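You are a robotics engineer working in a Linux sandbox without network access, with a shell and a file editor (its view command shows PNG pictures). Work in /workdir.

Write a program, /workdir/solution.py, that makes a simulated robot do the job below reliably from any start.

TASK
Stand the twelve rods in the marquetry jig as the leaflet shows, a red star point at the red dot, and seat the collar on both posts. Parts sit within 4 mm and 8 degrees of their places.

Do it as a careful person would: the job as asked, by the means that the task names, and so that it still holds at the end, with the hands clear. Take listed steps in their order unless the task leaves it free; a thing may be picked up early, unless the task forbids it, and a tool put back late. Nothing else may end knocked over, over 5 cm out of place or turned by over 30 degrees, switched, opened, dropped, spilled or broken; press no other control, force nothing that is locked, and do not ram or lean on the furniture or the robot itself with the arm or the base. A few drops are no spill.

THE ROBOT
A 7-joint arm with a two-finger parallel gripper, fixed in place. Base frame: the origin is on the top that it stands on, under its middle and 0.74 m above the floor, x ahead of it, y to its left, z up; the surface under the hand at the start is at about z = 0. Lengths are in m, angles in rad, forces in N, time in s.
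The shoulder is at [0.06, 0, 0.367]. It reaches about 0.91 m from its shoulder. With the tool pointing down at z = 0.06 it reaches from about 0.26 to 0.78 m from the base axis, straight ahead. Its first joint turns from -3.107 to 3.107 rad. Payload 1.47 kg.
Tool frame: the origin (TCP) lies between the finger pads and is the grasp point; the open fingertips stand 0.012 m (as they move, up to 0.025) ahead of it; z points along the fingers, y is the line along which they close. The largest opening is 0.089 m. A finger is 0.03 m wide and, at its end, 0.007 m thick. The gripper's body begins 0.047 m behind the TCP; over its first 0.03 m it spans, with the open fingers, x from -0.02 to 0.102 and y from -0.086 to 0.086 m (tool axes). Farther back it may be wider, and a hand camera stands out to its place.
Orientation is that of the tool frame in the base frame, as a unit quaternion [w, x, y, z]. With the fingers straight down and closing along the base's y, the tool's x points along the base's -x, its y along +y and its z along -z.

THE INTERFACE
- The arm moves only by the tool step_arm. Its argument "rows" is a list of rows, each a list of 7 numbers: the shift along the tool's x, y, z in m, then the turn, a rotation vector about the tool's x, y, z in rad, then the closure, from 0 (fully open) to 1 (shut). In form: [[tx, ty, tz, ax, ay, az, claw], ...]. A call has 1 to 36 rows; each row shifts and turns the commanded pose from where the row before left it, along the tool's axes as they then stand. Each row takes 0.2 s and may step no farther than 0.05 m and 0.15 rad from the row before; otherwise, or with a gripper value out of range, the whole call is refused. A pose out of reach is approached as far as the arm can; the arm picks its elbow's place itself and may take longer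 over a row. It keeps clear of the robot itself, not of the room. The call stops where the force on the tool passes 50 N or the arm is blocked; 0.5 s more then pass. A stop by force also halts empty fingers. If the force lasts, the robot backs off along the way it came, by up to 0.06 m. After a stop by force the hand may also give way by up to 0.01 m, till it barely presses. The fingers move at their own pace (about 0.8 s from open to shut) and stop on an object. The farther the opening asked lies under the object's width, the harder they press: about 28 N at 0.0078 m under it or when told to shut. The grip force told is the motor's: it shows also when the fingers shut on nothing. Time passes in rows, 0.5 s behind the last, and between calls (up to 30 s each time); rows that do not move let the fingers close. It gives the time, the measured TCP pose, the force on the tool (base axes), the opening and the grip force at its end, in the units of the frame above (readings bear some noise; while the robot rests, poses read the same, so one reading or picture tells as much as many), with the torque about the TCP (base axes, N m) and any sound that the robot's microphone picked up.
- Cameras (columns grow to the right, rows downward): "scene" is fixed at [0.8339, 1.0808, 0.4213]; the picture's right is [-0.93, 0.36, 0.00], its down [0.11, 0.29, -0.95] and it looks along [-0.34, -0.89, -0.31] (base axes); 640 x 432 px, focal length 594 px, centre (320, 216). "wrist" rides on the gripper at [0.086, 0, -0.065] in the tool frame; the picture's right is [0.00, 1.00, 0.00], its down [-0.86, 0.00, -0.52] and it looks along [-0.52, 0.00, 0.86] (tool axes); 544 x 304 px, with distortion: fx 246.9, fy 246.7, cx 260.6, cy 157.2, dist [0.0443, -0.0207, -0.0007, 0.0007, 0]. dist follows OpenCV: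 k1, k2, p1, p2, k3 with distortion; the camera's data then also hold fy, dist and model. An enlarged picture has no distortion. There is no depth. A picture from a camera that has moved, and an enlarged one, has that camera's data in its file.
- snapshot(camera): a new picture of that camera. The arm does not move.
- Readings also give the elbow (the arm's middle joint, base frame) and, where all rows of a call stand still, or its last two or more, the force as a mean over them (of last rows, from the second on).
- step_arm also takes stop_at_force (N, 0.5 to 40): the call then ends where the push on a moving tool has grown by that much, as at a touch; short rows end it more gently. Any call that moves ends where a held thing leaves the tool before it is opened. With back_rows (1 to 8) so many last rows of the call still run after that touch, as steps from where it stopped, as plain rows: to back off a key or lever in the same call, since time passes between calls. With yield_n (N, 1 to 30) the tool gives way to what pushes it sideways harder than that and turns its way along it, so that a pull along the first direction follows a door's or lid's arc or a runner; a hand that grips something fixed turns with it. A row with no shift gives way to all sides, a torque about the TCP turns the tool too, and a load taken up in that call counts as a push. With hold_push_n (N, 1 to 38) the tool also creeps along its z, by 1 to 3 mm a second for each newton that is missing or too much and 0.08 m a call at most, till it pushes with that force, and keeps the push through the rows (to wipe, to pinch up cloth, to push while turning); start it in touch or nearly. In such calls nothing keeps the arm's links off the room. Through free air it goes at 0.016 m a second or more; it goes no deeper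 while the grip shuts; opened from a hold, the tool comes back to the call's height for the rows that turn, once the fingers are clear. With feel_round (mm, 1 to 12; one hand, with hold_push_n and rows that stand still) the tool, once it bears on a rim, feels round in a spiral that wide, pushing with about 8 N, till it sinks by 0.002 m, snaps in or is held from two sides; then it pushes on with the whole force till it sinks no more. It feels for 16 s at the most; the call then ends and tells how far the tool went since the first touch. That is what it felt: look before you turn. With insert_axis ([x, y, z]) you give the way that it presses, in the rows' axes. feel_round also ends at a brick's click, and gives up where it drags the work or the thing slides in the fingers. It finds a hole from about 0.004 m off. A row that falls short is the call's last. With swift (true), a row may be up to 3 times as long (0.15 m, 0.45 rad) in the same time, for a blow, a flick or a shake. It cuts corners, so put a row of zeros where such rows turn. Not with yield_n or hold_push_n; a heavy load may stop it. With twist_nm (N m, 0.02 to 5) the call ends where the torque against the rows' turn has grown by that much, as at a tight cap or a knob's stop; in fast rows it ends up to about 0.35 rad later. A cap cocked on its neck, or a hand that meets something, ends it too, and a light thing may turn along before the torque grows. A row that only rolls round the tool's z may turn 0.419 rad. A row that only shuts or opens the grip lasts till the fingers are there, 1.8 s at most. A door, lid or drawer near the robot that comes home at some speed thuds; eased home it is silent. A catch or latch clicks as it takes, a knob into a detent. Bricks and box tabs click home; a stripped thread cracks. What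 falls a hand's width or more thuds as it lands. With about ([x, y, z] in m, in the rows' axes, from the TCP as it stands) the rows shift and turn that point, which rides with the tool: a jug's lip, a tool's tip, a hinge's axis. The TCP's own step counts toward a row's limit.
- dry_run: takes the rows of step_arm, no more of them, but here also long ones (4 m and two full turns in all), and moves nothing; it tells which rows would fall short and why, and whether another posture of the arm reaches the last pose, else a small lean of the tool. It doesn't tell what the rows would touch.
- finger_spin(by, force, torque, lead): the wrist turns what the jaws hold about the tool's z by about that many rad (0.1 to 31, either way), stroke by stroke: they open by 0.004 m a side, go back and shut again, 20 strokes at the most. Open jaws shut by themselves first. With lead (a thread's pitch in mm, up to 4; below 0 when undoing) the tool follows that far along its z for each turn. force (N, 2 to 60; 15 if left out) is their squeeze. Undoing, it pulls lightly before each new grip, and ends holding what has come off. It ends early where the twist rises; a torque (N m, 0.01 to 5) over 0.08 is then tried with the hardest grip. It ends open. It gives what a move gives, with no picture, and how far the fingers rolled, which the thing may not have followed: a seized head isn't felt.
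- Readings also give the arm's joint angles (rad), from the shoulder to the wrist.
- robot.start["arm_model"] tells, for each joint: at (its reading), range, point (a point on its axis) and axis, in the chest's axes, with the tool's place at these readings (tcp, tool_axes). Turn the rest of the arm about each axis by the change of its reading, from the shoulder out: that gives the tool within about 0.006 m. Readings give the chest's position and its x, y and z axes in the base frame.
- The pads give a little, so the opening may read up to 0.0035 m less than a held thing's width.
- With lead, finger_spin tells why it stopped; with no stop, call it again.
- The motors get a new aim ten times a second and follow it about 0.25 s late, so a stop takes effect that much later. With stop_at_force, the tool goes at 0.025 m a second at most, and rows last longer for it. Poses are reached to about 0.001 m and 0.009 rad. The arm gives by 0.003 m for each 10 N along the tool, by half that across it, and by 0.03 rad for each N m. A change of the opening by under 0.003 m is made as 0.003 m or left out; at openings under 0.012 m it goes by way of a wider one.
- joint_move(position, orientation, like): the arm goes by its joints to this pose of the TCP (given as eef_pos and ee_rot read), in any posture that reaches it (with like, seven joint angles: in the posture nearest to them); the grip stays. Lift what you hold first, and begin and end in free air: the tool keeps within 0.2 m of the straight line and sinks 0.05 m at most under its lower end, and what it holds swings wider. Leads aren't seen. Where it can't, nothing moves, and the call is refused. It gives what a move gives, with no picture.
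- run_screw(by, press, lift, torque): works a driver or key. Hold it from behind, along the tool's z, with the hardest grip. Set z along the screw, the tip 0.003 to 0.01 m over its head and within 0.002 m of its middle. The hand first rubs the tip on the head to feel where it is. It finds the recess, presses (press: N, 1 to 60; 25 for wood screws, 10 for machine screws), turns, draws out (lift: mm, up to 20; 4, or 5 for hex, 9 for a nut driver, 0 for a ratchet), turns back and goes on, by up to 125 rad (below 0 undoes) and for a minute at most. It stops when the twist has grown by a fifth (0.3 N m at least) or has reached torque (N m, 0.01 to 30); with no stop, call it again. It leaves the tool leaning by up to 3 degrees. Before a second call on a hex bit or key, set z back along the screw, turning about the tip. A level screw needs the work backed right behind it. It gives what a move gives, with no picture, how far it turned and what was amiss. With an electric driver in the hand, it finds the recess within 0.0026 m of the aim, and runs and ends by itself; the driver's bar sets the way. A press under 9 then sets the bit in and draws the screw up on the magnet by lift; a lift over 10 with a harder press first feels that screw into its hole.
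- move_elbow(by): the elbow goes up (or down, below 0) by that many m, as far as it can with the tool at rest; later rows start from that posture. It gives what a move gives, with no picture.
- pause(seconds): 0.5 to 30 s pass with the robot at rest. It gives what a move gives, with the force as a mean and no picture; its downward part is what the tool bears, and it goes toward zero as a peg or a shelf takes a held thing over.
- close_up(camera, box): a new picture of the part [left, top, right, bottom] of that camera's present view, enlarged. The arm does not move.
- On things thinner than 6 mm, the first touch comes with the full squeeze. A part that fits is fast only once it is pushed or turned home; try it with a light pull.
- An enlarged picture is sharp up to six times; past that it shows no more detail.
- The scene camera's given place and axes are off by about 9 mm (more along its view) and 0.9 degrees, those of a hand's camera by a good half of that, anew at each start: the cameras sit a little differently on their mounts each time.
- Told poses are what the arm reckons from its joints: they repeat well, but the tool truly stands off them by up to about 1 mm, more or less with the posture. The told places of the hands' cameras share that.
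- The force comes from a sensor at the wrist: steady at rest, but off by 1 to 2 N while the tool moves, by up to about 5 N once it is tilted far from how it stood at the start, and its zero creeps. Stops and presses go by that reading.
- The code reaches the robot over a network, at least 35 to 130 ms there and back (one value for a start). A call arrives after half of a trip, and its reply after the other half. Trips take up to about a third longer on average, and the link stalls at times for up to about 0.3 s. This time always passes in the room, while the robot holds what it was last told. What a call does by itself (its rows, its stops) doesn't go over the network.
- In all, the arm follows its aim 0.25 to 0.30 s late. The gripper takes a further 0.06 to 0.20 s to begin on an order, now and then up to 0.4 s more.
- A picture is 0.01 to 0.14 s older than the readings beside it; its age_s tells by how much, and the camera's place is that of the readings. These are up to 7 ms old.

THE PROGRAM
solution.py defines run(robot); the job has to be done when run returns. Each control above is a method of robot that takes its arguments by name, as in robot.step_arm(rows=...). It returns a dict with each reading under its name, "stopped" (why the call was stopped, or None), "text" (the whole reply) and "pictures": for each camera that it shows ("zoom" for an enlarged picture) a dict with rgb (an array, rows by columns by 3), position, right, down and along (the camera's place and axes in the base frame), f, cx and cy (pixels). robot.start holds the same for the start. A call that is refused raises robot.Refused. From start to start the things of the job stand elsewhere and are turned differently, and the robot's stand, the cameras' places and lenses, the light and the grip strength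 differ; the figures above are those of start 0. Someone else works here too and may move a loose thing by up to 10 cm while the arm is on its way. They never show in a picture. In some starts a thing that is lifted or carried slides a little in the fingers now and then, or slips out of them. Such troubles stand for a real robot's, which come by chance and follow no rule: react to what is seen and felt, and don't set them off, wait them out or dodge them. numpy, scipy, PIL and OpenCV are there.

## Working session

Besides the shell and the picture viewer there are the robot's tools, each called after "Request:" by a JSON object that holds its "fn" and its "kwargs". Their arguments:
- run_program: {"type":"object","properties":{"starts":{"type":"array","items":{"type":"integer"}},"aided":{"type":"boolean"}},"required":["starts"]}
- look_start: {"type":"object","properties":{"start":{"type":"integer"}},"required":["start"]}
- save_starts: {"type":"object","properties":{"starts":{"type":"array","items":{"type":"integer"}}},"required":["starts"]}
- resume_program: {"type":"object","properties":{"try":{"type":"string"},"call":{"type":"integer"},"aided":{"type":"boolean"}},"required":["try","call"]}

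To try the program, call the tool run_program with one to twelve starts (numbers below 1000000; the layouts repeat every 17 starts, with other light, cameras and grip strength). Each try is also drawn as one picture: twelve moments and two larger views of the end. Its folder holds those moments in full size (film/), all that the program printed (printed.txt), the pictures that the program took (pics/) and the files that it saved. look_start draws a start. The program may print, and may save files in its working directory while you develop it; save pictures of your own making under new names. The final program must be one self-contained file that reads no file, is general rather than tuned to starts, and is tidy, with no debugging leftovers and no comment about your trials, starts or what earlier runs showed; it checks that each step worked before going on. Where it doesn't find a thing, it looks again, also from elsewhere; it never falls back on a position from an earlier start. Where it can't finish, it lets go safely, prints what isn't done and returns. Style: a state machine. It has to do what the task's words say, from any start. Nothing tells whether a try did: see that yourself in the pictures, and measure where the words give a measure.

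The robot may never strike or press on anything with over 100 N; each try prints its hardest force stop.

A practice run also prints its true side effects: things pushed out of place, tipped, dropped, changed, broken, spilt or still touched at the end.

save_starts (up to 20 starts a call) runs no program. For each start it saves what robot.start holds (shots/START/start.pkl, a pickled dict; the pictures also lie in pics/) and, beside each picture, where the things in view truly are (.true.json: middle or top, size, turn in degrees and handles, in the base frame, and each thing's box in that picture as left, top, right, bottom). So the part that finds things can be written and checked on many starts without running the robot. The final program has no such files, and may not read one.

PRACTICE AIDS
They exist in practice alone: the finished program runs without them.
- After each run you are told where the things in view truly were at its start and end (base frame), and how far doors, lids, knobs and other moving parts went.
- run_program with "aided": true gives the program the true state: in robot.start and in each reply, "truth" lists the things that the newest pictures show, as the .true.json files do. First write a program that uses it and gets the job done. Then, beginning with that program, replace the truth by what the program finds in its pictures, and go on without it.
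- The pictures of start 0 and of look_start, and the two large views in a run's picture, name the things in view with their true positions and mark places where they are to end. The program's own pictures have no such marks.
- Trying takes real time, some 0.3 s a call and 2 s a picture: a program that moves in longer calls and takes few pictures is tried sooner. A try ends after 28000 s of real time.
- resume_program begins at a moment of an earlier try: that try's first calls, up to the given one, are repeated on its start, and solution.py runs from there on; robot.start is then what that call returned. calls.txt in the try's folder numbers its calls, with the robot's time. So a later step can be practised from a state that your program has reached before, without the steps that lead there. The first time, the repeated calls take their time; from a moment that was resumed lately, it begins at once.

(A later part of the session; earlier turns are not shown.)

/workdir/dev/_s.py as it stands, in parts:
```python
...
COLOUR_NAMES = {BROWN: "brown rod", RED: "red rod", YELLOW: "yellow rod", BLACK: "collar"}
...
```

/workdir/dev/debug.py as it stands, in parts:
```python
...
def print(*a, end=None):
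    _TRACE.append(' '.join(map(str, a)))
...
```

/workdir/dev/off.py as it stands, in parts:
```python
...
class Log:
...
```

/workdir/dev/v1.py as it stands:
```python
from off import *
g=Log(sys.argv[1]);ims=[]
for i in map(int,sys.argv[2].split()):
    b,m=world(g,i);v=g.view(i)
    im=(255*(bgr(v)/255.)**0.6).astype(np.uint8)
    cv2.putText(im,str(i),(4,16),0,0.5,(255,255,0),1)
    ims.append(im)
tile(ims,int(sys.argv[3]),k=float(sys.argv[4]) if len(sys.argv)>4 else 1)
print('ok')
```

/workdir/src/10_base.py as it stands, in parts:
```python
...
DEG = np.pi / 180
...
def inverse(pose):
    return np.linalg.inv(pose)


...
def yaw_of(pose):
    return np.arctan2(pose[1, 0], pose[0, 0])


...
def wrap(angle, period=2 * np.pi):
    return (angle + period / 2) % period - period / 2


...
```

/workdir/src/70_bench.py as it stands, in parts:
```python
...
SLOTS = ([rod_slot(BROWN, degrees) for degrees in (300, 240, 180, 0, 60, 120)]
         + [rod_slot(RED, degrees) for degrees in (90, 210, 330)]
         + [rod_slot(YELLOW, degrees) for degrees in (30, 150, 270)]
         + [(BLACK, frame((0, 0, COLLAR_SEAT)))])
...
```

```bash
cd /workdir && grep -n "\] t=\|Setback\|inserted\|search:\|inspect:" runs/024_start4/trace.txt | cut -c1-130 | sed -n 14,50p; echo; grep -A26 -m1 "slot 11" runs/024_start4/trace.txt | cut -c1-140
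```

```text
59:[252] t=340 slot 5 brown rod at 0.496 0.352 0.025 tilt 0 -> 0.396 0.143 0.037 w 24/40 lean 0/0 effort 1.9
64:Setback: the held thing left the tool; the commanded pose is now the measured one.
65:[268] search: jig 0.4363 0.1318 44.97 mount -1.2 -0.8 -4.5 missing [0, 0, 0, 0] seated 5 log 61
68:[274] t=376 slot None brown rod at 0.466 0.347 0.012 tilt 90 -> 0.476 0.372 0.025 w 24/31 lean 36/70 effort 2.7
72:Setback: the part slipped out.
73:[289] search: jig 0.4363 0.1318 44.97 mount -1.2 -0.8 -4.5 missing [0, 0, 0, 0] seated 5 log 68
74:[289] t=403 slot None brown rod at 0.492 0.345 0.012 tilt 90 -> 0.496 0.352 0.025 w 24/31 lean 36/70 effort 2.7
78:[304] t=431 slot 5 brown rod at 0.496 0.352 0.025 tilt 0 -> 0.396 0.143 0.037 w 24/40 lean 0/0 effort 1.9
84:   [333|76] inserted 0 0.6 [0.  0.  0.1]
86:[337] t=467 slot 6 red rod at 0.482 0.033 0.025 tilt 0 -> 0.419 0.149 0.037 w 24/40 lean 0/0 effort 3.9
92:   [362|83] inserted 0 0.4 [0.1 0.2 0.1]
94:[366] t=502 slot 7 red rod at 0.326 0.329 0.025 tilt 0 -> 0.430 0.108 0.037 w 24/40 lean 0/0 effort 3.9
100:   [392|90] inserted 0 0.4 [ 0.  -0.2  0. ]
102:[396] t=537 slot 8 red rod at 0.649 0.282 0.025 tilt 0 -> 0.460 0.138 0.037 w 24/40 lean 0/0 effort 3.9
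110:   [425|97] inserted 2 0.2 [0.1 0.  0.2]
112:[429] t=574 slot 9 yellow rod at 0.241 -0.184 0.025 tilt 0 -> 0.443 0.155 0.037 w 24/40 lean 0/0 effort 3.9
120:[450] t=608 slot 9 yellow rod at 0.316 0.272 0.025 tilt 0 -> 0.443 0.155 0.037 w 24/40 lean 0/0 effort 3.9
126:   [476|108] inserted 0 0.4 [0.1 0.  0. ]
128:[480] t=641 slot None yellow rod at 0.243 -0.055 0.025 tilt 0 -> 0.236 -0.348 0.025 w 24/40 lean 15/15 effort 0.1
132:[495] t=674 slot 10 yellow rod at 0.236 -0.348 0.025 tilt 0 -> 0.413 0.125 0.037 w 24/40 lean 0/0 effort 3.9
138:   [523|117] inserted 0 0.2 [ 0.  -0.1  0.4]
140:[527] t=708 slot None yellow rod at 0.569 0.518 0.025 tilt 0 -> 0.456 0.412 0.025 w 24/40 lean 15/15 effort 0.1
144:[542] t=742 slot 11 yellow rod at 0.456 0.412 0.025 tilt 0 -> 0.453 0.115 0.037 w 24/40 lean 0/0 effort 3.9
160:   [579|126] inserted 10 35.7 [-1.6  0.3  9.9]
161:Setback: the part does not go in.
169:[594] t=812 slot 11 yellow rod at 0.316 0.272 0.025 tilt 0 -> 0.453 0.115 0.037 w 24/40 lean 0/0 effort 3.9
185:   [631|135] inserted 10 35.8 [-3.1 -0.1 12.7]
186:Setback: the part does not go in.
195:[646] t=879 slot 11 yellow rod at 0.316 0.272 0.025 tilt 0 -> 0.453 0.115 0.037 w 24/40 lean 0/0 effort 3.9
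211:   [683|144] inserted 10 35.5 [-0.6 -0.6 11.5]
212:Setback: the part does not go in.
221:[698] t=949 slot 11 yellow rod at 0.316 0.272 0.025 tilt 0 -> 0.453 0.115 0.037 w 24/40 lean 0/0 effort 3.9
237:   [735|153] inserted 10 35.6 [-1.6 -1.  12.1]
238:Setback: the part does not go in.
245:[750] t=1017 slot 11 yellow rod at 0.316 0.272 0.025 tilt 0 -> 0.453 0.115 0.037 w 24/40 lean 0/0 effort 5.9
261:   [787|162] inserted 10 36.4 [-3.2 -0.3 13. ]
262:Setback: the part does not go in.

[542] t=742 slot 11 yellow rod at 0.456 0.412 0.025 tilt 0 -> 0.453 0.115 0.037 w 24/40 lean 0/0 effort 3.9
   [545|121] sight sup 0.95 | true-own -0.5 -1.2 -0.0 yaw 0.6 tilt 0
   [547|122] sight sup 0.86 | true-own -0.7 -1.2 -0.0 yaw 0.7 tilt 0
   [550|123] grasp sup 0.85 shift 0.7 0.3 0.0 turn 0.1 0.1 0.2 | true-own -0.8 -1.2 -0.2 yaw -0.2 tilt 0
   [554|124] slid gain 0.000 far 0.4 score 0.73 shift 0.2 -0.0 -0.0 turn 0.0 0.5 0.0 | true-own -1.2 -0.6 0.3 yaw 0.0 tilt 0
   [557|126] slid gain 0.000 far 0.2 score 0.71 shift 0.1 -0.0 -0.0 turn -0.0 0.3 0.0 | true-own -2.4 -0.2 -0.2 yaw 0.0 tilt 0
   [559|126] caught 49.4 [0. 0. 4.]
   [561|126] caught 49.5 [-0.9  0.4  4.4]
   [563|126] caught 49.6 [-0.6 -0.2  4.3]
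   [565|126] caught 49.4 [-0.6  0.4  6.4]
   [567|126] caught 49.7 [-0.1 -0.5  6. ]
   [569|126] caught 49.7 [-0.2  0.4  5.6]
   [571|126] caught 49.8 [-0.1 -1.3  7.7]
   [573|126] caught 49.5 [-0.5  0.4  7.8]
   [575|126] caught 49.3 [-0.8 -0.8  7.8]
   [577|126] caught 49.3 [-1.  -0.5 10. ]
   [579|126] inserted 10 35.7 [-1.6  0.3  9.9]
Setback: the part does not go in.
[581] reroute: jig 0.4363 0.1318 44.97 mount -1.2 -0.8 -4.5 missing [0, 0, 1, 0] seated 11 log 126
   [585|126] set down 0.3
   [594|129] confirm 3 sup 0.66 share 1.00 off -0.3 0.2 1.7 yaw 0.3 | true-own -0.7 -0.4 -1.7 yaw -0.2 tilt 0
   [594|129] confirm 6 sup 0.65 share 1.00 off 0.3 -0.1 2.2 yaw -0.3 | true-own -2.5 -0.1 -2.2 yaw 0.3 tilt 0
   [594|129] confirm 7 sup 0.57 share 1.00 off -0.1 -0.1 3.6 yaw 1.6 | true-own 1.9 1.8 -3.6 yaw 0.4 tilt 0
   [594|129] confirm 10 sup 0.98 share 1.00 off -0.1 0.4 0.2 yaw -0.6 | true-own -1.5 -0.7 -0.2 yaw -0.4 tilt 0
[594] examine: jig 0.4363 0.1318 44.97 mount -1.2 -0.8 -4.5 missing [0, 0, 0, 0] seated 11 log 129
[594] t=812 slot 11 yellow rod at 0.316 0.272 0.025 tilt 0 -> 0.453 0.115 0.037 w 24/40 lean 0/0 effort 3.9
   [597|130] sight sup 0.96 | true-own -0.3 -1.5 -0.0 yaw 0.3 tilt 0
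```

```bash
cd /workdir && grep "\] t=\|Setback\|search:\|inspect:\|refused" runs/024_start15/trace.txt | cut -c1-135 | head -48
```

```text
[32] t=41 slot 0 brown rod at 0.653 -0.178 0.025 tilt 0 -> 0.479 -0.149 0.037 w 24/40 lean 0/0 effort 0.0
[44] inspect: jig 0.4997 -0.1856 179.94 mount 3.7 0.4 7.8 missing [0, 0, 0, 0] seated 0 log 20
[44] t=68 slot 0 brown rod at 0.346 -0.221 0.025 tilt 0 -> 0.479 -0.149 0.037 w 24/40 lean 0/0 effort 0.0
[77] t=112 slot 1 brown rod at 0.611 -0.336 0.025 tilt 0 -> 0.521 -0.149 0.037 w 24/40 lean 0/0 effort 0.2
[110] t=150 slot 2 brown rod at 0.687 -0.265 0.025 tilt 0 -> 0.542 -0.186 0.037 w 24/40 lean 0/0 effort 0.4
[143] t=190 slot 3 brown rod at 0.299 -0.411 0.025 tilt 0 -> 0.458 -0.186 0.037 w 24/40 lean 0/0 effort 0.3
[177] t=231 slot None brown rod at 0.765 -0.222 0.025 tilt 0 -> 0.480 -0.366 0.025 w 24/40 lean 15/15 effort 0.1
[193] t=265 slot 4 brown rod at 0.480 -0.366 0.025 tilt 0 -> 0.479 -0.222 0.037 w 24/40 lean 0/0 effort 0.1
[225] t=303 slot None brown rod at 0.202 0.001 0.025 tilt 0 -> 0.020 -0.386 0.025 w 46/62 lean 30/30 effort 1.3
[243] t=336 slot 5 brown rod at 0.020 -0.386 0.025 tilt 0 -> 0.521 -0.222 0.037 w 24/40 lean 0/0 effort 1.9
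Setback: the held thing left the tool; the commanded pose is now the measured one.
[261] search: jig 0.4997 -0.1856 179.94 mount 3.7 0.4 7.8 missing [0, 0, 0, 0] seated 5 log 64
[267] t=371 slot None brown rod at 0.445 -0.359 0.012 tilt 90 -> 0.440 -0.366 0.025 w 24/31 lean 36/70 effort 3.3
   [276] joint_move refused: it found no way there; nothing moved
   [278] joint_move refused: it found no way there; nothing moved
   [280] joint_move refused: it found no way there; nothing moved
[289] t=406 slot 5 brown rod at 0.440 -0.366 0.025 tilt 0 -> 0.521 -0.222 0.037 w 24/40 lean 0/0 effort 1.9
[322] t=445 slot 6 red rod at 0.546 -0.047 0.025 tilt 0 -> 0.500 -0.210 0.037 w 24/40 lean 0/0 effort 3.9
[352] t=481 slot 7 red rod at 0.265 -0.351 0.025 tilt 0 -> 0.521 -0.173 0.037 w 24/40 lean 0/0 effort 3.9
[382] t=518 slot None red rod at 0.159 -0.153 0.025 tilt 0 -> 0.280 -0.306 0.025 w 24/40 lean 15/15 effort 1.3
[398] t=549 slot 8 red rod at 0.280 -0.306 0.025 tilt 0 -> 0.479 -0.173 0.037 w 24/40 lean 0/0 effort 3.9
[428] t=581 slot 9 yellow rod at 0.596 -0.408 0.025 tilt 0 -> 0.479 -0.198 0.037 w 24/40 lean 0/0 effort 3.9
[458] t=618 slot 10 yellow rod at 0.140 -0.350 0.025 tilt 0 -> 0.521 -0.198 0.037 w 24/40 lean 0/0 effort 3.9
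[497] t=666 slot None yellow rod at 0.841 -0.238 0.025 tilt 0 -> 0.500 -0.366 0.025 w 24/40 lean 30/30 effort 0.5
[514] t=697 slot 11 yellow rod at 0.500 -0.366 0.025 tilt 0 -> 0.500 -0.161 0.037 w 24/40 lean 0/0 effort 3.9
Setback: the held thing left the tool; the commanded pose is now the measured one.
[530] search: jig 0.4997 -0.1856 179.94 mount 3.7 0.4 7.8 missing [0, 0, 0, 0] seated 11 log 120
[536] t=729 slot None yellow rod at 0.457 -0.312 0.012 tilt 90 -> 0.460 -0.366 0.012 w 50/64 lean 0/0 effort -0.3
Setback: the part slipped out.
[552] search: jig 0.4997 -0.1856 179.94 mount 3.7 0.4 7.8 missing [0, 0, 0, 0] seated 11 log 127
[558] t=770 slot None yellow rod at 0.452 -0.355 0.012 tilt 90 -> 0.460 -0.366 0.012 w 50/64 lean 0/0 effort -0.3
[572] t=796 slot None yellow rod at 0.460 -0.366 0.012 tilt 90 -> 0.460 -0.366 0.012 w 50/64 lean 0/0 effort -0.3
[586] t=819 slot None yellow rod at 0.460 -0.366 0.012 tilt 90 -> 0.460 -0.366 0.012 w 50/64 lean 0/0 effort -0.3
[600] t=842 slot None yellow rod at 0.460 -0.366 0.012 tilt 90 -> 0.460 -0.366 0.012 w 50/64 lean 0/0 effort -0.3
[614] t=864 slot None yellow rod at 0.460 -0.366 0.012 tilt 90 -> 0.460 -0.366 0.012 w 50/64 lean 0/0 effort -0.3
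[628] t=887 slot None yellow rod at 0.460 -0.366 0.012 tilt 90 -> 0.460 -0.366 0.012 w 50/64 lean 0/0 effort -0.3
[642] t=910 slot None yellow rod at 0.460 -0.366 0.012 tilt 90 -> 0.460 -0.366 0.012 w 50/64 lean 0/0 effort -0.3
[656] t=933 slot None yellow rod at 0.460 -0.366 0.012 tilt 90 -> 0.460 -0.366 0.012 w 50/64 lean 0/0 effort -0.3
[670] t=956 slot None yellow rod at 0.460 -0.366 0.012 tilt 90 -> 0.460 -0.366 0.012 w 50/64 lean 0/0 effort -0.3
[684] t=978 slot None yellow rod at 0.460 -0.366 0.012 tilt 90 -> 0.460 -0.366 0.012 w 50/64 lean 0/0 effort -0.3
[698] t=1001 slot None yellow rod at 0.460 -0.366 0.012 tilt 90 -> 0.460 -0.366 0.012 w 50/64 lean 0/0 effort -0.3
[712] t=1025 slot None yellow rod at 0.460 -0.366 0.012 tilt 90 -> 0.460 -0.366 0.012 w 50/64 lean 0/0 effort -0.3
[726] t=1047 slot None yellow rod at 0.460 -0.366 0.012 tilt 90 -> 0.460 -0.366 0.012 w 50/64 lean 0/0 effort -0.3
[740] t=1070 slot None yellow rod at 0.460 -0.366 0.012 tilt 90 -> 0.460 -0.366 0.012 w 50/64 lean 0/0 effort -0.3
[754] t=1093 slot None yellow rod at 0.460 -0.366 0.012 tilt 90 -> 0.460 -0.366 0.012 w 50/64 lean 0/0 effort -0.3
[768] t=1117 slot None yellow rod at 0.460 -0.366 0.012 tilt 90 -> 0.460 -0.366 0.012 w 50/64 lean 0/0 effort -0.3
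[782] t=1139 slot None yellow rod at 0.460 -0.366 0.012 tilt 90 -> 0.460 -0.366 0.012 w 50/64 lean 0/0 effort -0.3
[796] t=1162 slot None yellow rod at 0.460 -0.366 0.012 tilt 90 -> 0.460 -0.366 0.012 w 50/64 lean 0/0 effort -0.3
```

```bash
cd /workdir/dev && cat > v6.py <<'EOF'
from off import *
for run in sys.argv[1:]:
    g=Log(run);L=g.L
    J=[l['world']['jig'] for l in L if l.get('world')][-1].copy()
    acc=[np.mean(P,0) for l in L[1:] if len(P:=[t['centre'] for t in l['truth'] or [] if 'brown' in t['name'] and np.linalg.norm(np.array(t['centre'])[:2]-J[:2,3])<.05])==6]
    J[:2,3]=np.mean(acc,0)[:2];print(run)
    for i,l in enumerate(L):
        if 'look_at_jig/check' not in l['tag'] or not 6<=l['world']['move']['slot']<12: continue
        out=[]
        for s,(c,h) in enumerate(SLOTS[:12]):
            T=[t for t in l['truth'] if COLOUR_NAMES[c].split()[0] in t['name'] and np.linalg.norm(np.array(t['centre'])-(J@h)[:3,3])<.012]
            if not T or s<6: continue
            t=T[0];d=(inverse(J)@np.r_[t['centre'],1])[:3]-h[:3,3];o=h[:2,3]/np.linalg.norm(h[:2,3])
            out.append(f"{s}:({d[:2]@o*1e3:.1f},{(d[1]*o[0]-d[0]*o[1])*1e3:.1f}|{wrap(t['yaw']*DEG-yaw_of(J@h),np.pi)/DEG:.0f})")
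        print(' ',i,' '.join(out))
EOF
python3 v6.py 024_start4 024_start3 024_start13 024_start15 021_start1 021_start6 021_start10; python3 v1.py 024_start4 "89 91 98 109 118 125" 3
```

```text
024_start4
  84 6:(1.3,-0.2|0)
  91 6:(1.3,-0.2|0) 7:(-4.6,3.3|0)
  98 6:(1.3,-0.2|0) 7:(-3.1,1.6|2) 8:(1.8,0.4|0)
  109 6:(1.3,-0.2|0) 7:(-3.1,1.6|2) 8:(1.8,0.4|0) 9:(-0.6,1.1|0)
  118 6:(1.3,-0.2|0) 7:(-3.4,2.6|1) 8:(1.8,0.4|0) 9:(-0.6,1.1|0) 10:(0.4,-0.5|-1)
024_start3
  66 6:(-0.1,-0.3|-1)
  73 6:(-0.1,-0.3|-1) 7:(0.4,-0.4|1)
  80 6:(-0.1,-0.3|-1) 7:(0.4,-0.4|1) 8:(-0.5,-0.8|1)
  87 6:(-0.1,-0.3|-1) 7:(0.4,-0.4|1) 8:(-0.5,-0.8|1) 9:(0.1,-0.8|0)
  94 6:(-0.1,-0.3|2) 7:(0.1,0.5|-3) 8:(-0.5,-0.8|1) 9:(0.1,-0.8|1) 10:(-1.7,-0.1|-1)
  103 6:(-0.1,-0.3|2) 7:(1.4,-0.2|0) 8:(-0.5,-0.8|0) 9:(0.1,-0.8|0) 10:(-0.7,-0.4|0) 11:(-1.0,-0.3|0)
024_start13
  66 6:(-0.8,0.9|-2)
  73 6:(-1.8,-1.1|6) 7:(-2.7,-2.6|-1)
  80 6:(-0.8,-0.1|6) 7:(-2.7,-2.6|-1) 8:(1.1,0.1|-0)
  87 6:(1.2,0.9|1) 7:(-2.7,-2.6|-0) 8:(0.3,-0.4|1) 9:(-0.6,0.7|2)
  94 6:(1.2,-0.1|1) 7:(-1.7,-0.9|-0) 8:(0.3,-0.4|1) 9:(-0.6,0.7|2) 10:(1.0,0.1|-0)
  103 6:(1.2,-0.1|1) 7:(-1.7,-0.9|-0) 8:(0.3,-0.4|1) 9:(-0.6,0.7|2) 10:(1.0,0.1|-0) 11:(1.3,0.0|-0)
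024_start15
  83 6:(-0.6,0.0|0)
  90 6:(-0.6,0.0|0) 7:(-1.8,-1.0|3)
  99 6:(-0.6,0.0|0) 7:(-1.8,-1.0|3) 8:(-1.3,0.2|-1)
  106 
  113 
021_start1
  78 6:(0.9,0.2|0)
  85 6:(0.9,0.2|0) 7:(-1.4,1.1|0)
  92 6:(0.9,0.2|0) 7:(-1.4,1.1|1) 8:(-1.1,0.7|-1)
  103 6:(0.9,0.2|0) 7:(-1.4,1.1|1) 8:(-1.1,0.7|0) 9:(-0.1,1.2|0)
  110 6:(0.9,0.2|0) 7:(-0.5,1.4|0) 8:(-1.1,0.7|0) 9:(-0.1,1.2|0) 10:(-0.8,-0.7|0)
  119 6:(0.9,0.2|0) 7:(1.0,-0.3|0) 8:(-1.1,0.7|-1) 9:(-0.1,1.2|0) 10:(0.2,-1.0|0) 11:(1.5,-0.1|-1)
021_start6
  68 6:(1.5,0.0|0)
  75 6:(1.5,0.0|0) 7:(-0.8,0.7|-1)
  82 6:(1.5,0.0|0) 7:(-0.8,0.7|-1) 8:(-0.3,-1.4|0)
  89 6:(1.5,0.0|0) 7:(-0.8,0.7|-1) 8:(-0.3,-1.4|0) 9:(-0.6,-1.2|0)
  98 6:(1.5,0.0|0) 7:(-0.8,0.7|-1) 8:(-0.3,-1.4|0) 9:(-0.6,-1.2|0) 10:(0.3,-0.5|-1)
  107 6:(1.5,0.0|0) 7:(0.4,-1.2|0) 8:(1.0,0.5|0) 9:(-0.1,-0.3|0) 10:(0.3,-0.5|-1) 11:(-1.0,1.1|0)
021_start10
  74 6:(-1.0,0.1|0)
  81 6:(-1.0,0.1|0) 7:(-0.5,1.0|-2)
  88 6:(-1.0,0.1|0) 7:(-0.5,1.0|-2) 8:(-1.6,0.7|1)
  95 6:(-1.0,1.1|-1) 7:(-0.5,1.0|-2) 8:(0.3,-0.5|0) 9:(-0.8,0.7|-1)
  102 6:(0.0,0.1|0) 7:(-0.5,1.0|-2) 8:(0.3,-0.5|0) 9:(-0.8,0.7|-1) 10:(0.1,-0.1|0)
  109 6:(0.0,0.1|0) 7:(0.7,-0.8|0) 8:(-0.3,0.3|-1) 9:(-0.8,0.7|-1) 10:(0.1,-0.1|0) 11:(-0.5,1.0|-1)
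ok
```

```bash
cd /workdir && ls && wc -l src/*.py
```

```text
dev
pics
runs
shots
solution.py
src
src_015
start0
  103 src/10_base.py
  143 src/20_shapes.py
  141 src/30_arm.py
  119 src/40_views.py
  223 src/50_finders.py
  149 src/55_rods.py
  178 src/60_planner.py
  163 src/65_grips.py
  151 src/70_bench.py
  463 src/80_job.py
 1833 total
```

```bash
cd /workdir && cat src/80_job.py
```

```text
# ---------------------------------------------------------------- the job

MOST_MOVES, MOST_SETBACKS, MOST_CATCHES = 60, 25, 10


class Job:
    """The state machine: each state is a method that returns the next state."""

    def __init__(self, robot):
        self.arm = Arm(robot)
        self.kinematics = self.arm.kinematics
        self.camera, self.pilot = Camera(self.arm), Pilot(self.arm)
        self.bench = self.move = None
        self.overview, self.correction = [], np.eye(4)
        self.moves = self.setbacks = 0
        self.laden = self.searched = False
        self.examined = True

    def run(self):
        state = self.survey
        while state is not None:
            try:
                state = state()
            except (Trouble, self.arm.robot.Refused) as trouble:
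                print(f"Setback: {trouble}.")
                self.setbacks += 1
                if state == self.finish:
                    return
                state = self.recover if self.setbacks < MOST_SETBACKS else self.finish

    def note(self, *things):
        pass

    # -- looking

    def look_round(self, position, rolls, surroundings):
        """Pictures all round from one place, the wrist turning under it."""
        views, side = [], np.sign(self.arm.posture[6]) or 1
        for roll in rolls:
            pose = hand_down(position, self.kinematics.azimuth(position) - side * roll)
            if self.pilot.has_room(pose, surroundings):
                self.pilot.travel(pose, surroundings)
                views.append(self.camera.look())
        return views

    def look_at(self, points, distance, roll, pitch=0.0):
        """A picture of the points from about that distance, with about that roll of the wrist."""
        middle, surroundings = points.mean(0), self.bench.surroundings()
        for farther, turn, lean in product((0, 0.05, 0.12), (0, 0.5, -0.5, 1.2, -1.2), (pitch, 0.4, -0.3)):
            pose = hand_down(middle, self.kinematics.azimuth(middle) - roll - turn, lean)
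            pose = pose @ frame(-carry(self.camera.on_tool, np.array([[0, 0, distance + farther]]))[0])
            if self.pilot.has_room(pose, surroundings):
                self.pilot.travel(pose, surroundings)
                return self.camera.look(points)
        raise Trouble("there is no place to look from")

    def look_close(self, part, margin):
        return self.camera.look(carry(part.pose, part.shape.corners + margin * np.sign(part.shape.corners)))

    def look_at_jig(self, held=()):
        """A picture of the jig from where the hand is, which also tells how far off the told poses are there."""
        view = self.camera.look(carry(self.bench.jig.pose, np.vstack([JIG.corners, level(hexagon(50), 62)])))
        self.correction = self.bench.anchor(view, held)
        return view

    # -- states that find things

    def survey(self):
        """Find the mat, the jig and the leaflet from high above the table."""
        self.arm.slide(raised(self.arm.pose, max(0, 0.4 - self.arm.pose[2, 3])), step=0.04)
        above = np.r_[self.arm.robot.start["eef_pos"][:2], 0.52] + 0.05 * min(self.setbacks, 1) * heading(2 * self.setbacks)
        views = self.overview = self.look_round(above, np.array([2.4, 0.8, -0.8, -2.4]) + 0.3 * np.sin(self.setbacks),
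                                                Surroundings(self.kinematics, [Part(STAND, BLACK, np.eye(4))]))
        if len(views) < 3:
            raise Trouble("there is no room to look round")
        self.camera.learn_light(views)
        jig, jig_score = search_table(views, JIG_MARKS, (0.2, 0), 0.7, 6 * MM, np.arange(0, 180, 5) * DEG)
        leaflet, leaflet_score = search_table(views, LEAFLET_MARKS, jig[:2, 3], 0.6, 8 * MM, np.arange(0, 360, 3) * DEG)
        self.note("scores", round(float(jig_score), 2), round(float(leaflet_score), 2))
        if min(jig_score, leaflet_score) < 0.5:
            raise Trouble("the jig and the leaflet are not both in view")
        self.bench = Bench(self.kinematics, find_mat(views, jig), jig, leaflet)
        return self.calibrate

    def calibrate(self):
        """Measure the jig and the camera's mount."""
        jig, side = self.bench.jig, np.sign(self.arm.posture[6]) or 1
        views = [self.look_at(carry(jig.pose, 1.15 * JIG.corners), distance, side * roll, pitch * DEG)
                 for roll, distance, pitch in ((2.4, 0.42, -12), (1.6, 0.2, 0), (0.5, 0.36, 15), (-0.3, 0.2, 0),
                                               (-1.4, 0.3, 0), (-2.4, 0.2, 0))]
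        pose, mount, support = calibrate(views, jig.pose)
        self.note("support", round(support, 2))
        if support < 0.6:
            raise Trouble("the jig's edges do not fit the pictures")
        self.camera.mount = mount
        jig.pose = face_the_dot(views, pose)
        return self.take_stock

    def take_stock(self):
        """Map the mat and find the loose parts from above the jig."""
        bench = self.bench
        views = self.overview + self.look_round(bench.jig.pose[:3, 3] + 0.4 * UP, (2.5, 1.25, 0, -1.25, -2.5),
                                                bench.surroundings())
        bench.mat = find_mat(views, bench.jig.pose)
        bench.leaflet.pose, _ = search_table(views, LEAFLET_MARKS, bench.leaflet.pose[:2, 3], 0.03, 3 * MM,
                                             yaw_of(bench.leaflet.pose) + np.arange(-4, 5) * DEG)
        bench.map_spots(views)
        bench.review(views)
        self.overview = []
        return self.choose

    def search(self):
        """Look for missing parts: first around the hand, then from ever other places."""
        bench = self.bench
        around = carry(flat(*self.arm.pose[:2, 3]), level(hexagon(220), 0))
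        side = np.sign(self.arm.posture[6]) or 1
        bench.review([self.look_at(around, 0.33, side * roll) for roll in (1.3, -1.3)])
        for x, y, z in ((0, 0, 0.4), (0.25, 0.1, 0.3), (-0.25, 0.1, 0.3), (0, 0.22, 0.25)):
            if bench.complete():
                break
            position = carry(bench.jig.pose, np.array([[x, y, z]]))[0]
            outward = heading(self.kinematics.azimuth(position))
            radius = self.kinematics.radius(position)
            position += (np.clip(radius, 0.3, 0.55) - radius) * outward
            views = self.look_round(position, (2.5, 1.25, 0, -1.25, -2.5), bench.surroundings())
            if views:
                bench.review(views)
        self.searched, self.examined = True, self.examined and bench.complete()
        return self.choose

    def look_from_three_sides(self, points):
        side = np.sign(self.arm.posture[6]) or 1
        return [self.look_at(points, 0.27, side * roll) for roll in (2.1, 0, -2.1)]

    def examine(self):
        """See what really is in and on the jig."""
        bench = self.bench
        points = np.vstack([(1.1 if bench.complete() else 1.35) * JIG.corners, level(hexagon(50), 80)])
        views = self.look_from_three_sides(carry(bench.jig.pose, points))
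        for view in views:
            bench.anchor(view)
        bench.audit(views)
        self.examined = True
        return self.choose

    def inspect(self):
        """Find out how a part lies that does not look as it should."""
        place = self.move.part.pose[:2, 3]
        views = self.look_from_three_sides(carry(flat(*place), prism(hexagon(70), 0, 70)))
        self.bench.seek_strays(views, place)
        self.bench.review(views)
        return self.choose

    # -- choosing a move

    def choose(self):
        """Plan the next move toward filling the next slot."""
        bench = self.bench
        slot = bench.next_slot()
        if not self.examined:
            return self.examine
        if not bench.complete() and not self.searched:
            return self.search
        self.moves += 1
        if self.moves > MOST_MOVES:
            return self.finish
        if bench.proud():
            return self.press
        if slot is None:
            return self.finish
        parts = sorted((part for part in bench.loose if part.colour == SLOTS[slot][0]),
                       key=lambda part: apart(part.pose, bench.jig.pose))
        strays = [part for part in bench.loose if not on_mat(part)]
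        self.move = (self.staging_move(strays) or self.straight_move(parts, slot) or self.staging_move(parts)
                     or self.clearing_move(parts))
        self.searched = False
        if self.move is None:
            self.setbacks += MOST_SETBACKS // 4
            bench.loose = [part for part in bench.loose if part not in parts]
            raise Trouble(f"no {COLOUR_NAMES[SLOTS[slot][0]]} is in sight and within reach")
        return self.approach

    def mat_goals(self, part, stances, away_from=None):
        return np.array([flat(*place[:2], yaw * DEG) @ stance for place in self.bench.free_places(part, 3, away_from)
                         for yaw in range(0, 360, 30) for stance in stances])

    def straight_move(self, parts, slot):
        """A move that takes one of the parts straight to the slot."""
        goals = self.bench.home(slot) @ (COLLAR_TURNS if slot == COLLAR_SLOT else ROD_TURNS)
        for part in parts:
            surroundings = self.bench.surroundings(part)
            for grip in TOP_GRIPS if part.shape is ROD else [TAB_GRIP]:
                move = best_move(surroundings, part, grip, slot, goals)
                if move:
                    return move
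        return None

    def staging_move(self, parts, away_from=None):
        """A move that stands one of the parts where it is easy to take, or at least lays it there."""
        for shape, grips, stances in ((COLLAR, [TAB_GRIP, RING_GRIP], [np.eye(4)]),
                                      (ROD, [*SIDE_GRIPS, LYING_GRIP], STANDING), (ROD, [END_GRIP], RECLINING)):
            for part in (part for part in parts if part.shape is shape):
                surroundings, goals = self.bench.surroundings(part), self.mat_goals(part, stances, away_from)
                move = easiest(best_move(surroundings, part, grip, None, goals) for grip in grips)
                if move:
                    return move
        return None

    def clearing_move(self, parts):
        """A move that takes a neighbour away from a part that the hand cannot get at."""
        for part, other in sorted(product(parts, self.bench.loose), key=lambda pair: apart(pair[0].pose, pair[1].pose)):
            move = other not in parts and apart(part.pose, other.pose) < 0.25 and self.staging_move([other], part)
            if move:
                return move
        return None

    # -- states that move a part

    def sight(self, part):
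        """Measure a loose part from where the hand is; tell whether it is still where it was."""
        bench, before = self.bench, part.pose
        view = self.look_close(part, 0.02)
        bench.review([view])
        if part not in bench.loose:
            return False
        freedom = LEVEL if on_mat(part) else 0.4 + 0.6 * LEVEL
        part.pose, support = measure([view], part.shape, part.pose, freedom * np.repeat([3 * MM, 5 * DEG], 3),
                                     (4, 2, 1, 0.7) if part.shape is COLLAR else (1.5, 1, 0.7), bench.things(part))
        self.note("sight", part, support)
        if support < 0.4:
            bench.loose.remove(part)
            bench.shunned.append(self.move.pick)
            return False
        return apart(part.pose, before) < 8 * MM and np.linalg.norm(turn_of(inverse(before) @ part.pose)) < 20 * DEG

    def approach(self):
        """Bring the open fingers over the part, measuring it on the way."""
        arm, move = self.arm, self.move
        arm.set_gap(move.grip.opening)
        self.pilot.travel(way_out(move.pick, ENTRY), self.bench.surroundings())
        if not self.sight(move.part):
            return self.choose if move.part in self.bench.loose else self.inspect
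        top = carry(move.part.pose, move.part.shape.corners)[:, 2].max()
        if not arm.slide(way_out(move.pick, top + 0.012 - lowest(move.pick, boxes_of(arm.gap))), force=8):
            raise self.mishap("the hand met something", move.pick)
        if not self.sight(move.part):
            arm.slide(way_out(move.pick, ENTRY))
            return self.choose if move.part in self.bench.loose else self.inspect
        return self.take

    def mishap(self, words, pose):
        self.bench.shunned.append(pose)
        return Trouble(words)

    def holds(self):
        return -4 * MM < self.arm.gap - self.move.grip.width < 2 * MM

    def carry_height(self, pose):
        """How far above that pose the part is carried."""
        shape = self.move.part.shape
        return max(0.03, CARRY + (0.025 if shape is COLLAR else 0) - carry(pose, shape.corners)[:, 2].min())

    def take(self):
        """Grip the part, see how it sits in the fingers and lift it."""
        arm, move, part = self.arm, self.move, self.move.part
        pick = move.pick
        if not arm.slide(pick, step=5 * MM, force=5):
            raise self.mishap("the fingers met something", pick)
        arm.set_gap(move.grip.width - 10 * MM)
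        if not self.holds():
            raise self.mishap("the grip missed", pick)
        if move.slot is not None:
            view = self.look_close(part, 0.012)
            spread = np.array([2 * MM, 0.7 * MM, 0.4 * MM, 0.4 * DEG, 0.3 * DEG, 1 * DEG])
            pose, support = measure([view], part.shape, view.tool @ inverse(move.grasp), spread, (2.5, 1.5, 1, 0.7),
                                    axes=pad_axes(view.tool))
            self.note("grasp", pose, support)
            if support < 0.4:
                raise self.mishap("the part does not sit in the fingers as it should", pick)
            move.grasp = inverse(pose) @ view.tool
        self.bench.loose.remove(part)
        self.laden = True
        arm.slide(way_out(arm.aim, self.carry_height(part.pose)))
        return self.bring

    def has_slid(self):
        """Look whether the part has moved in the fingers, and if so take note of how it sits now."""
        move, part = self.move, self.move.part
        part.pose = self.arm.pose @ inverse(move.grasp)
        view = self.look_close(part, 0.012)
        axes = pad_axes(view.tool @ frame(0.018 * UP))
        poses = variants(part.pose, axes, (0, 0, np.arange(-24, 9) * 0.5 * MM, 0, np.arange(-20, 21) * 0.25 * DEG, 0))
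        scores = edge_scores([view], part.shape, poses)
        shifts = np.linalg.norm(carry(poses, part.shape.corners) - carry(part.pose, part.shape.corners), axis=2).max(1)
        gain = scores.max() - scores[shifts < 1 * MM].max()
        self.note("slid", poses[scores.argmax()], gain, shifts[scores.argmax()], scores.max())
        if gain < 0.05:
            return False
        spread = np.array([0.5 * MM, 0.5 * MM, 0.5 * MM, 0.5 * DEG, 0.3 * DEG, 0.5 * DEG])
        part.pose, _ = measure([view], part.shape, poses[scores.argmax()], spread, (1.5, 1, 0.7), axes=axes)
        move.grasp = inverse(part.pose) @ view.tool
        return True

    def reroute(self):
        """Find a place on the mat for the part as it now sits in the fingers."""
        move, part = self.move, self.move.part
        part.pose = self.arm.pose @ inverse(move.grasp)
        for stances in (STANDING, RECLINING) if part.shape is ROD else ([np.eye(4)],):
            found = best_delivery(self.bench.surroundings(), part, move.grip, None, [move.grasp], [0],
                                  self.mat_goals(part, stances))
            if found:
                self.move = found
                return self.bring
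        raise Trouble("there is no place for the part")

    def check_hold(self):
        if not self.holds():
            raise Trouble("the part slipped out")

    def bring(self):
        """Carry the part to above its goal."""
        move = self.move
        self.check_hold()
        load = carry(inverse(move.grasp), move.part.shape.corners)
        self.pilot.travel(raised(move.goal @ move.grasp, self.carry_height(move.goal)), self.bench.surroundings(), load)
        self.check_hold()
        if move.slot is None:
            return self.set_down
        if not self.has_slid():
            return self.insert
        return self.reroute if move.part.shape is ROD else self.bring

    def lower(self, height, step, force=None):
        """Move the part straight to a height above its goal; tell how far short of that it stopped."""
        pose = raised(self.move.goal @ self.move.grasp, height)
        if self.move.slot is not None:
            pose = inverse(self.correction) @ pose
        self.arm.slide(pose, step, force)
        self.check_hold()
        return self.arm.pose[2, 3] - pose[2, 3]

    def set_down(self):
        """Lower the part until it touches the mat."""
        self.lower(14 * MM, 0.015, 10)
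        short = self.lower(0, 2 * MM, 4)
        self.note("set down", round(short * 1e3, 1))
        if short > 14 * MM:
            raise self.mishap("something is in the way on the mat", self.move.release)
        self.move.part.pose = self.move.goal
        self.bench.loose.append(self.move.part)
        self.let_go()
        return self.choose

    def work_in(self, height, stride, catch):
        """Lower the part in strides; where it catches, back off and try a little to the side that it is pushed to.

        Tell how far short of its goal it stays.
        """
        move, catches = self.move, 0
        short = self.lower(height, 3 * MM, 10)
        rest = self.arm.force
        while height > move.lift and catches < MOST_CATCHES:
            push = self.arm.force - rest
            if push[2] > catch:
                self.note("caught", round((height + short) * 1e3, 1), push.round(1))
                catches += 1
                self.lower(height + short + 1.5 * MM, 4 * MM)
                move.goal = frame(0.8 * MM * heading(np.arctan2(push[1], push[0]))) @ move.goal
                height += short - stride * (0.5 + 0.1 * catches)
            else:
                height -= stride
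            height = max(height, move.lift)
            short = self.lower(height, 2.5 * MM, 25)
        self.note("inserted", catches, round((height - move.lift + short) * 1e3, 1), (self.arm.force - rest).round(1))
        return height + short - move.lift

    def insert(self):
        """Line the part up just above its slot and lower it into the jig."""
        move, part = self.move, self.move.part
        rim = ROD_TOPS - carry(move.goal, part.shape.corners)[:, 2].min()
        self.lower(rim + 8 * MM, 0.015, 10)
        part.pose = self.arm.pose @ inverse(move.grasp)
        self.look_at_jig([part])
        if self.has_slid():
            self.lower(self.carry_height(move.goal), 0.015)
            return self.reroute if part.shape is ROD else self.bring
        short = self.work_in(rim + 2 * MM, *((4 * MM, 2.5) if part.shape is ROD else (2 * MM, 1.0)))
        if short > 9 * MM:
            self.lower(self.carry_height(move.goal), 0.01)
            self.examined = False
            raise self.mishap("the part does not go in", move.release)
        self.bench.seated[move.slot] = self.bench.at_home(move.slot)
        self.let_go()
        return self.check

    def let_go(self):
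        arm, self.laden = self.arm, False
        arm.set_gap(self.move.grip.width + RELEASE_PLAY)
        start = arm.aim
        arm.slide(way_out(start, 0.015), step=5 * MM)
        arm.slide(way_out(start, ENTRY - self.move.lift))

    def check(self):
        """See that the part sits in its slot; look closer if in doubt, and before and after the collar."""
        bench = self.bench
        if not bench.confirm([self.look_at_jig()], self.move.slot) or bench.next_slot() in (COLLAR_SLOT, None):
            self.examined = False
        return self.choose

    def press(self):
        """Push a part that stands proud home with the shut fingers, and feel whether it went."""
        arm, bench = self.arm, self.bench
        slot = bench.proud()[0]
        home, spots = bench.home(slot), [(0, 0, 25)] if slot != COLLAR_SLOT else [(-70, 0, 12.5), (70, 0, 12.5)]
        yaws = yaw_of(home) + np.pi * (np.array([0, 1]) + 0.5 * (slot == COLLAR_SLOT))
        arm.set_gap(0)
        for spot in sorted(np.array(spots) * MM, key=lambda spot: -carry(bench.seated[slot].pose, spot[None])[0, 2]):
            poses = [hand_down(carry(home, spot[None])[0] + tip_ahead(0) * UP, yaw) for yaw in yaws]
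            pose = max(poses, key=lambda pose: self.pilot.has_room(raised(pose, ENTRY), bench.surroundings()))
            self.pilot.travel(raised(pose, ENTRY), bench.surroundings())
            self.look_at_jig()
            pose = inverse(self.correction) @ pose
            arm.slide(raised(pose, 0.03), force=10)
            arm.slide(pose, step=3 * MM, force=20)
            self.examined = self.examined and arm.pose[2, 3] - pose[2, 3] < 2.5 * MM
            arm.slide(raised(pose, ENTRY))
        bench.seated[slot] = bench.at_home(slot)
        return self.choose

    # -- getting out of trouble, and the end

    def recover(self):
        """Put down what is still held, draw the hand up and look at things anew."""
        arm, bench = self.arm, self.bench
        if bench is None or bench.spots is None:
            return self.survey
        if self.laden and self.holds():
            arm.slide(raised(arm.aim, max(0, self.carry_height(arm.pose @ inverse(self.move.grasp)) - 0.03)), force=15)
            return self.reroute
        self.laden = self.searched = False
        if self.move:
            arm.set_gap(max(arm.gap + RELEASE_PLAY, self.move.grip.opening) if arm.gap < self.move.grip.opening - MM
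                        else arm.gap)
        arm.slide(way_out(arm.aim, max(0, 0.16 - arm.pose[2, 3])), step=0.01)
        if apart(arm.pose, bench.jig.pose) < 0.2:
            self.examined = False
        return self.search

    def finish(self):
        """Leave the hand empty and clear of the work, and say what is not done."""
        arm, bench = self.arm, self.bench
        undone = [slot for slot in range(len(SLOTS)) if not bench or slot not in bench.seated or slot in bench.proud()]
        print("Not done: " + ", ".join(f"{COLOUR_NAMES[SLOTS[slot][0]]} (step {slot + 1})" for slot in undone) + "."
              if undone else "Done: twelve rods stand in the jig and the collar is seated.")
        if self.laden and self.holds():
            bottom = carry(arm.pose @ inverse(self.move.grasp), self.move.part.shape.corners)[:, 2].min()
            arm.slide(raised(arm.aim, -bottom), step=4 * MM, force=4)
            self.let_go()
        arm.slide(way_out(arm.aim, max(0, 0.2 - arm.pose[2, 3])), force=10)


def run(robot):
    Job(robot).run()
```

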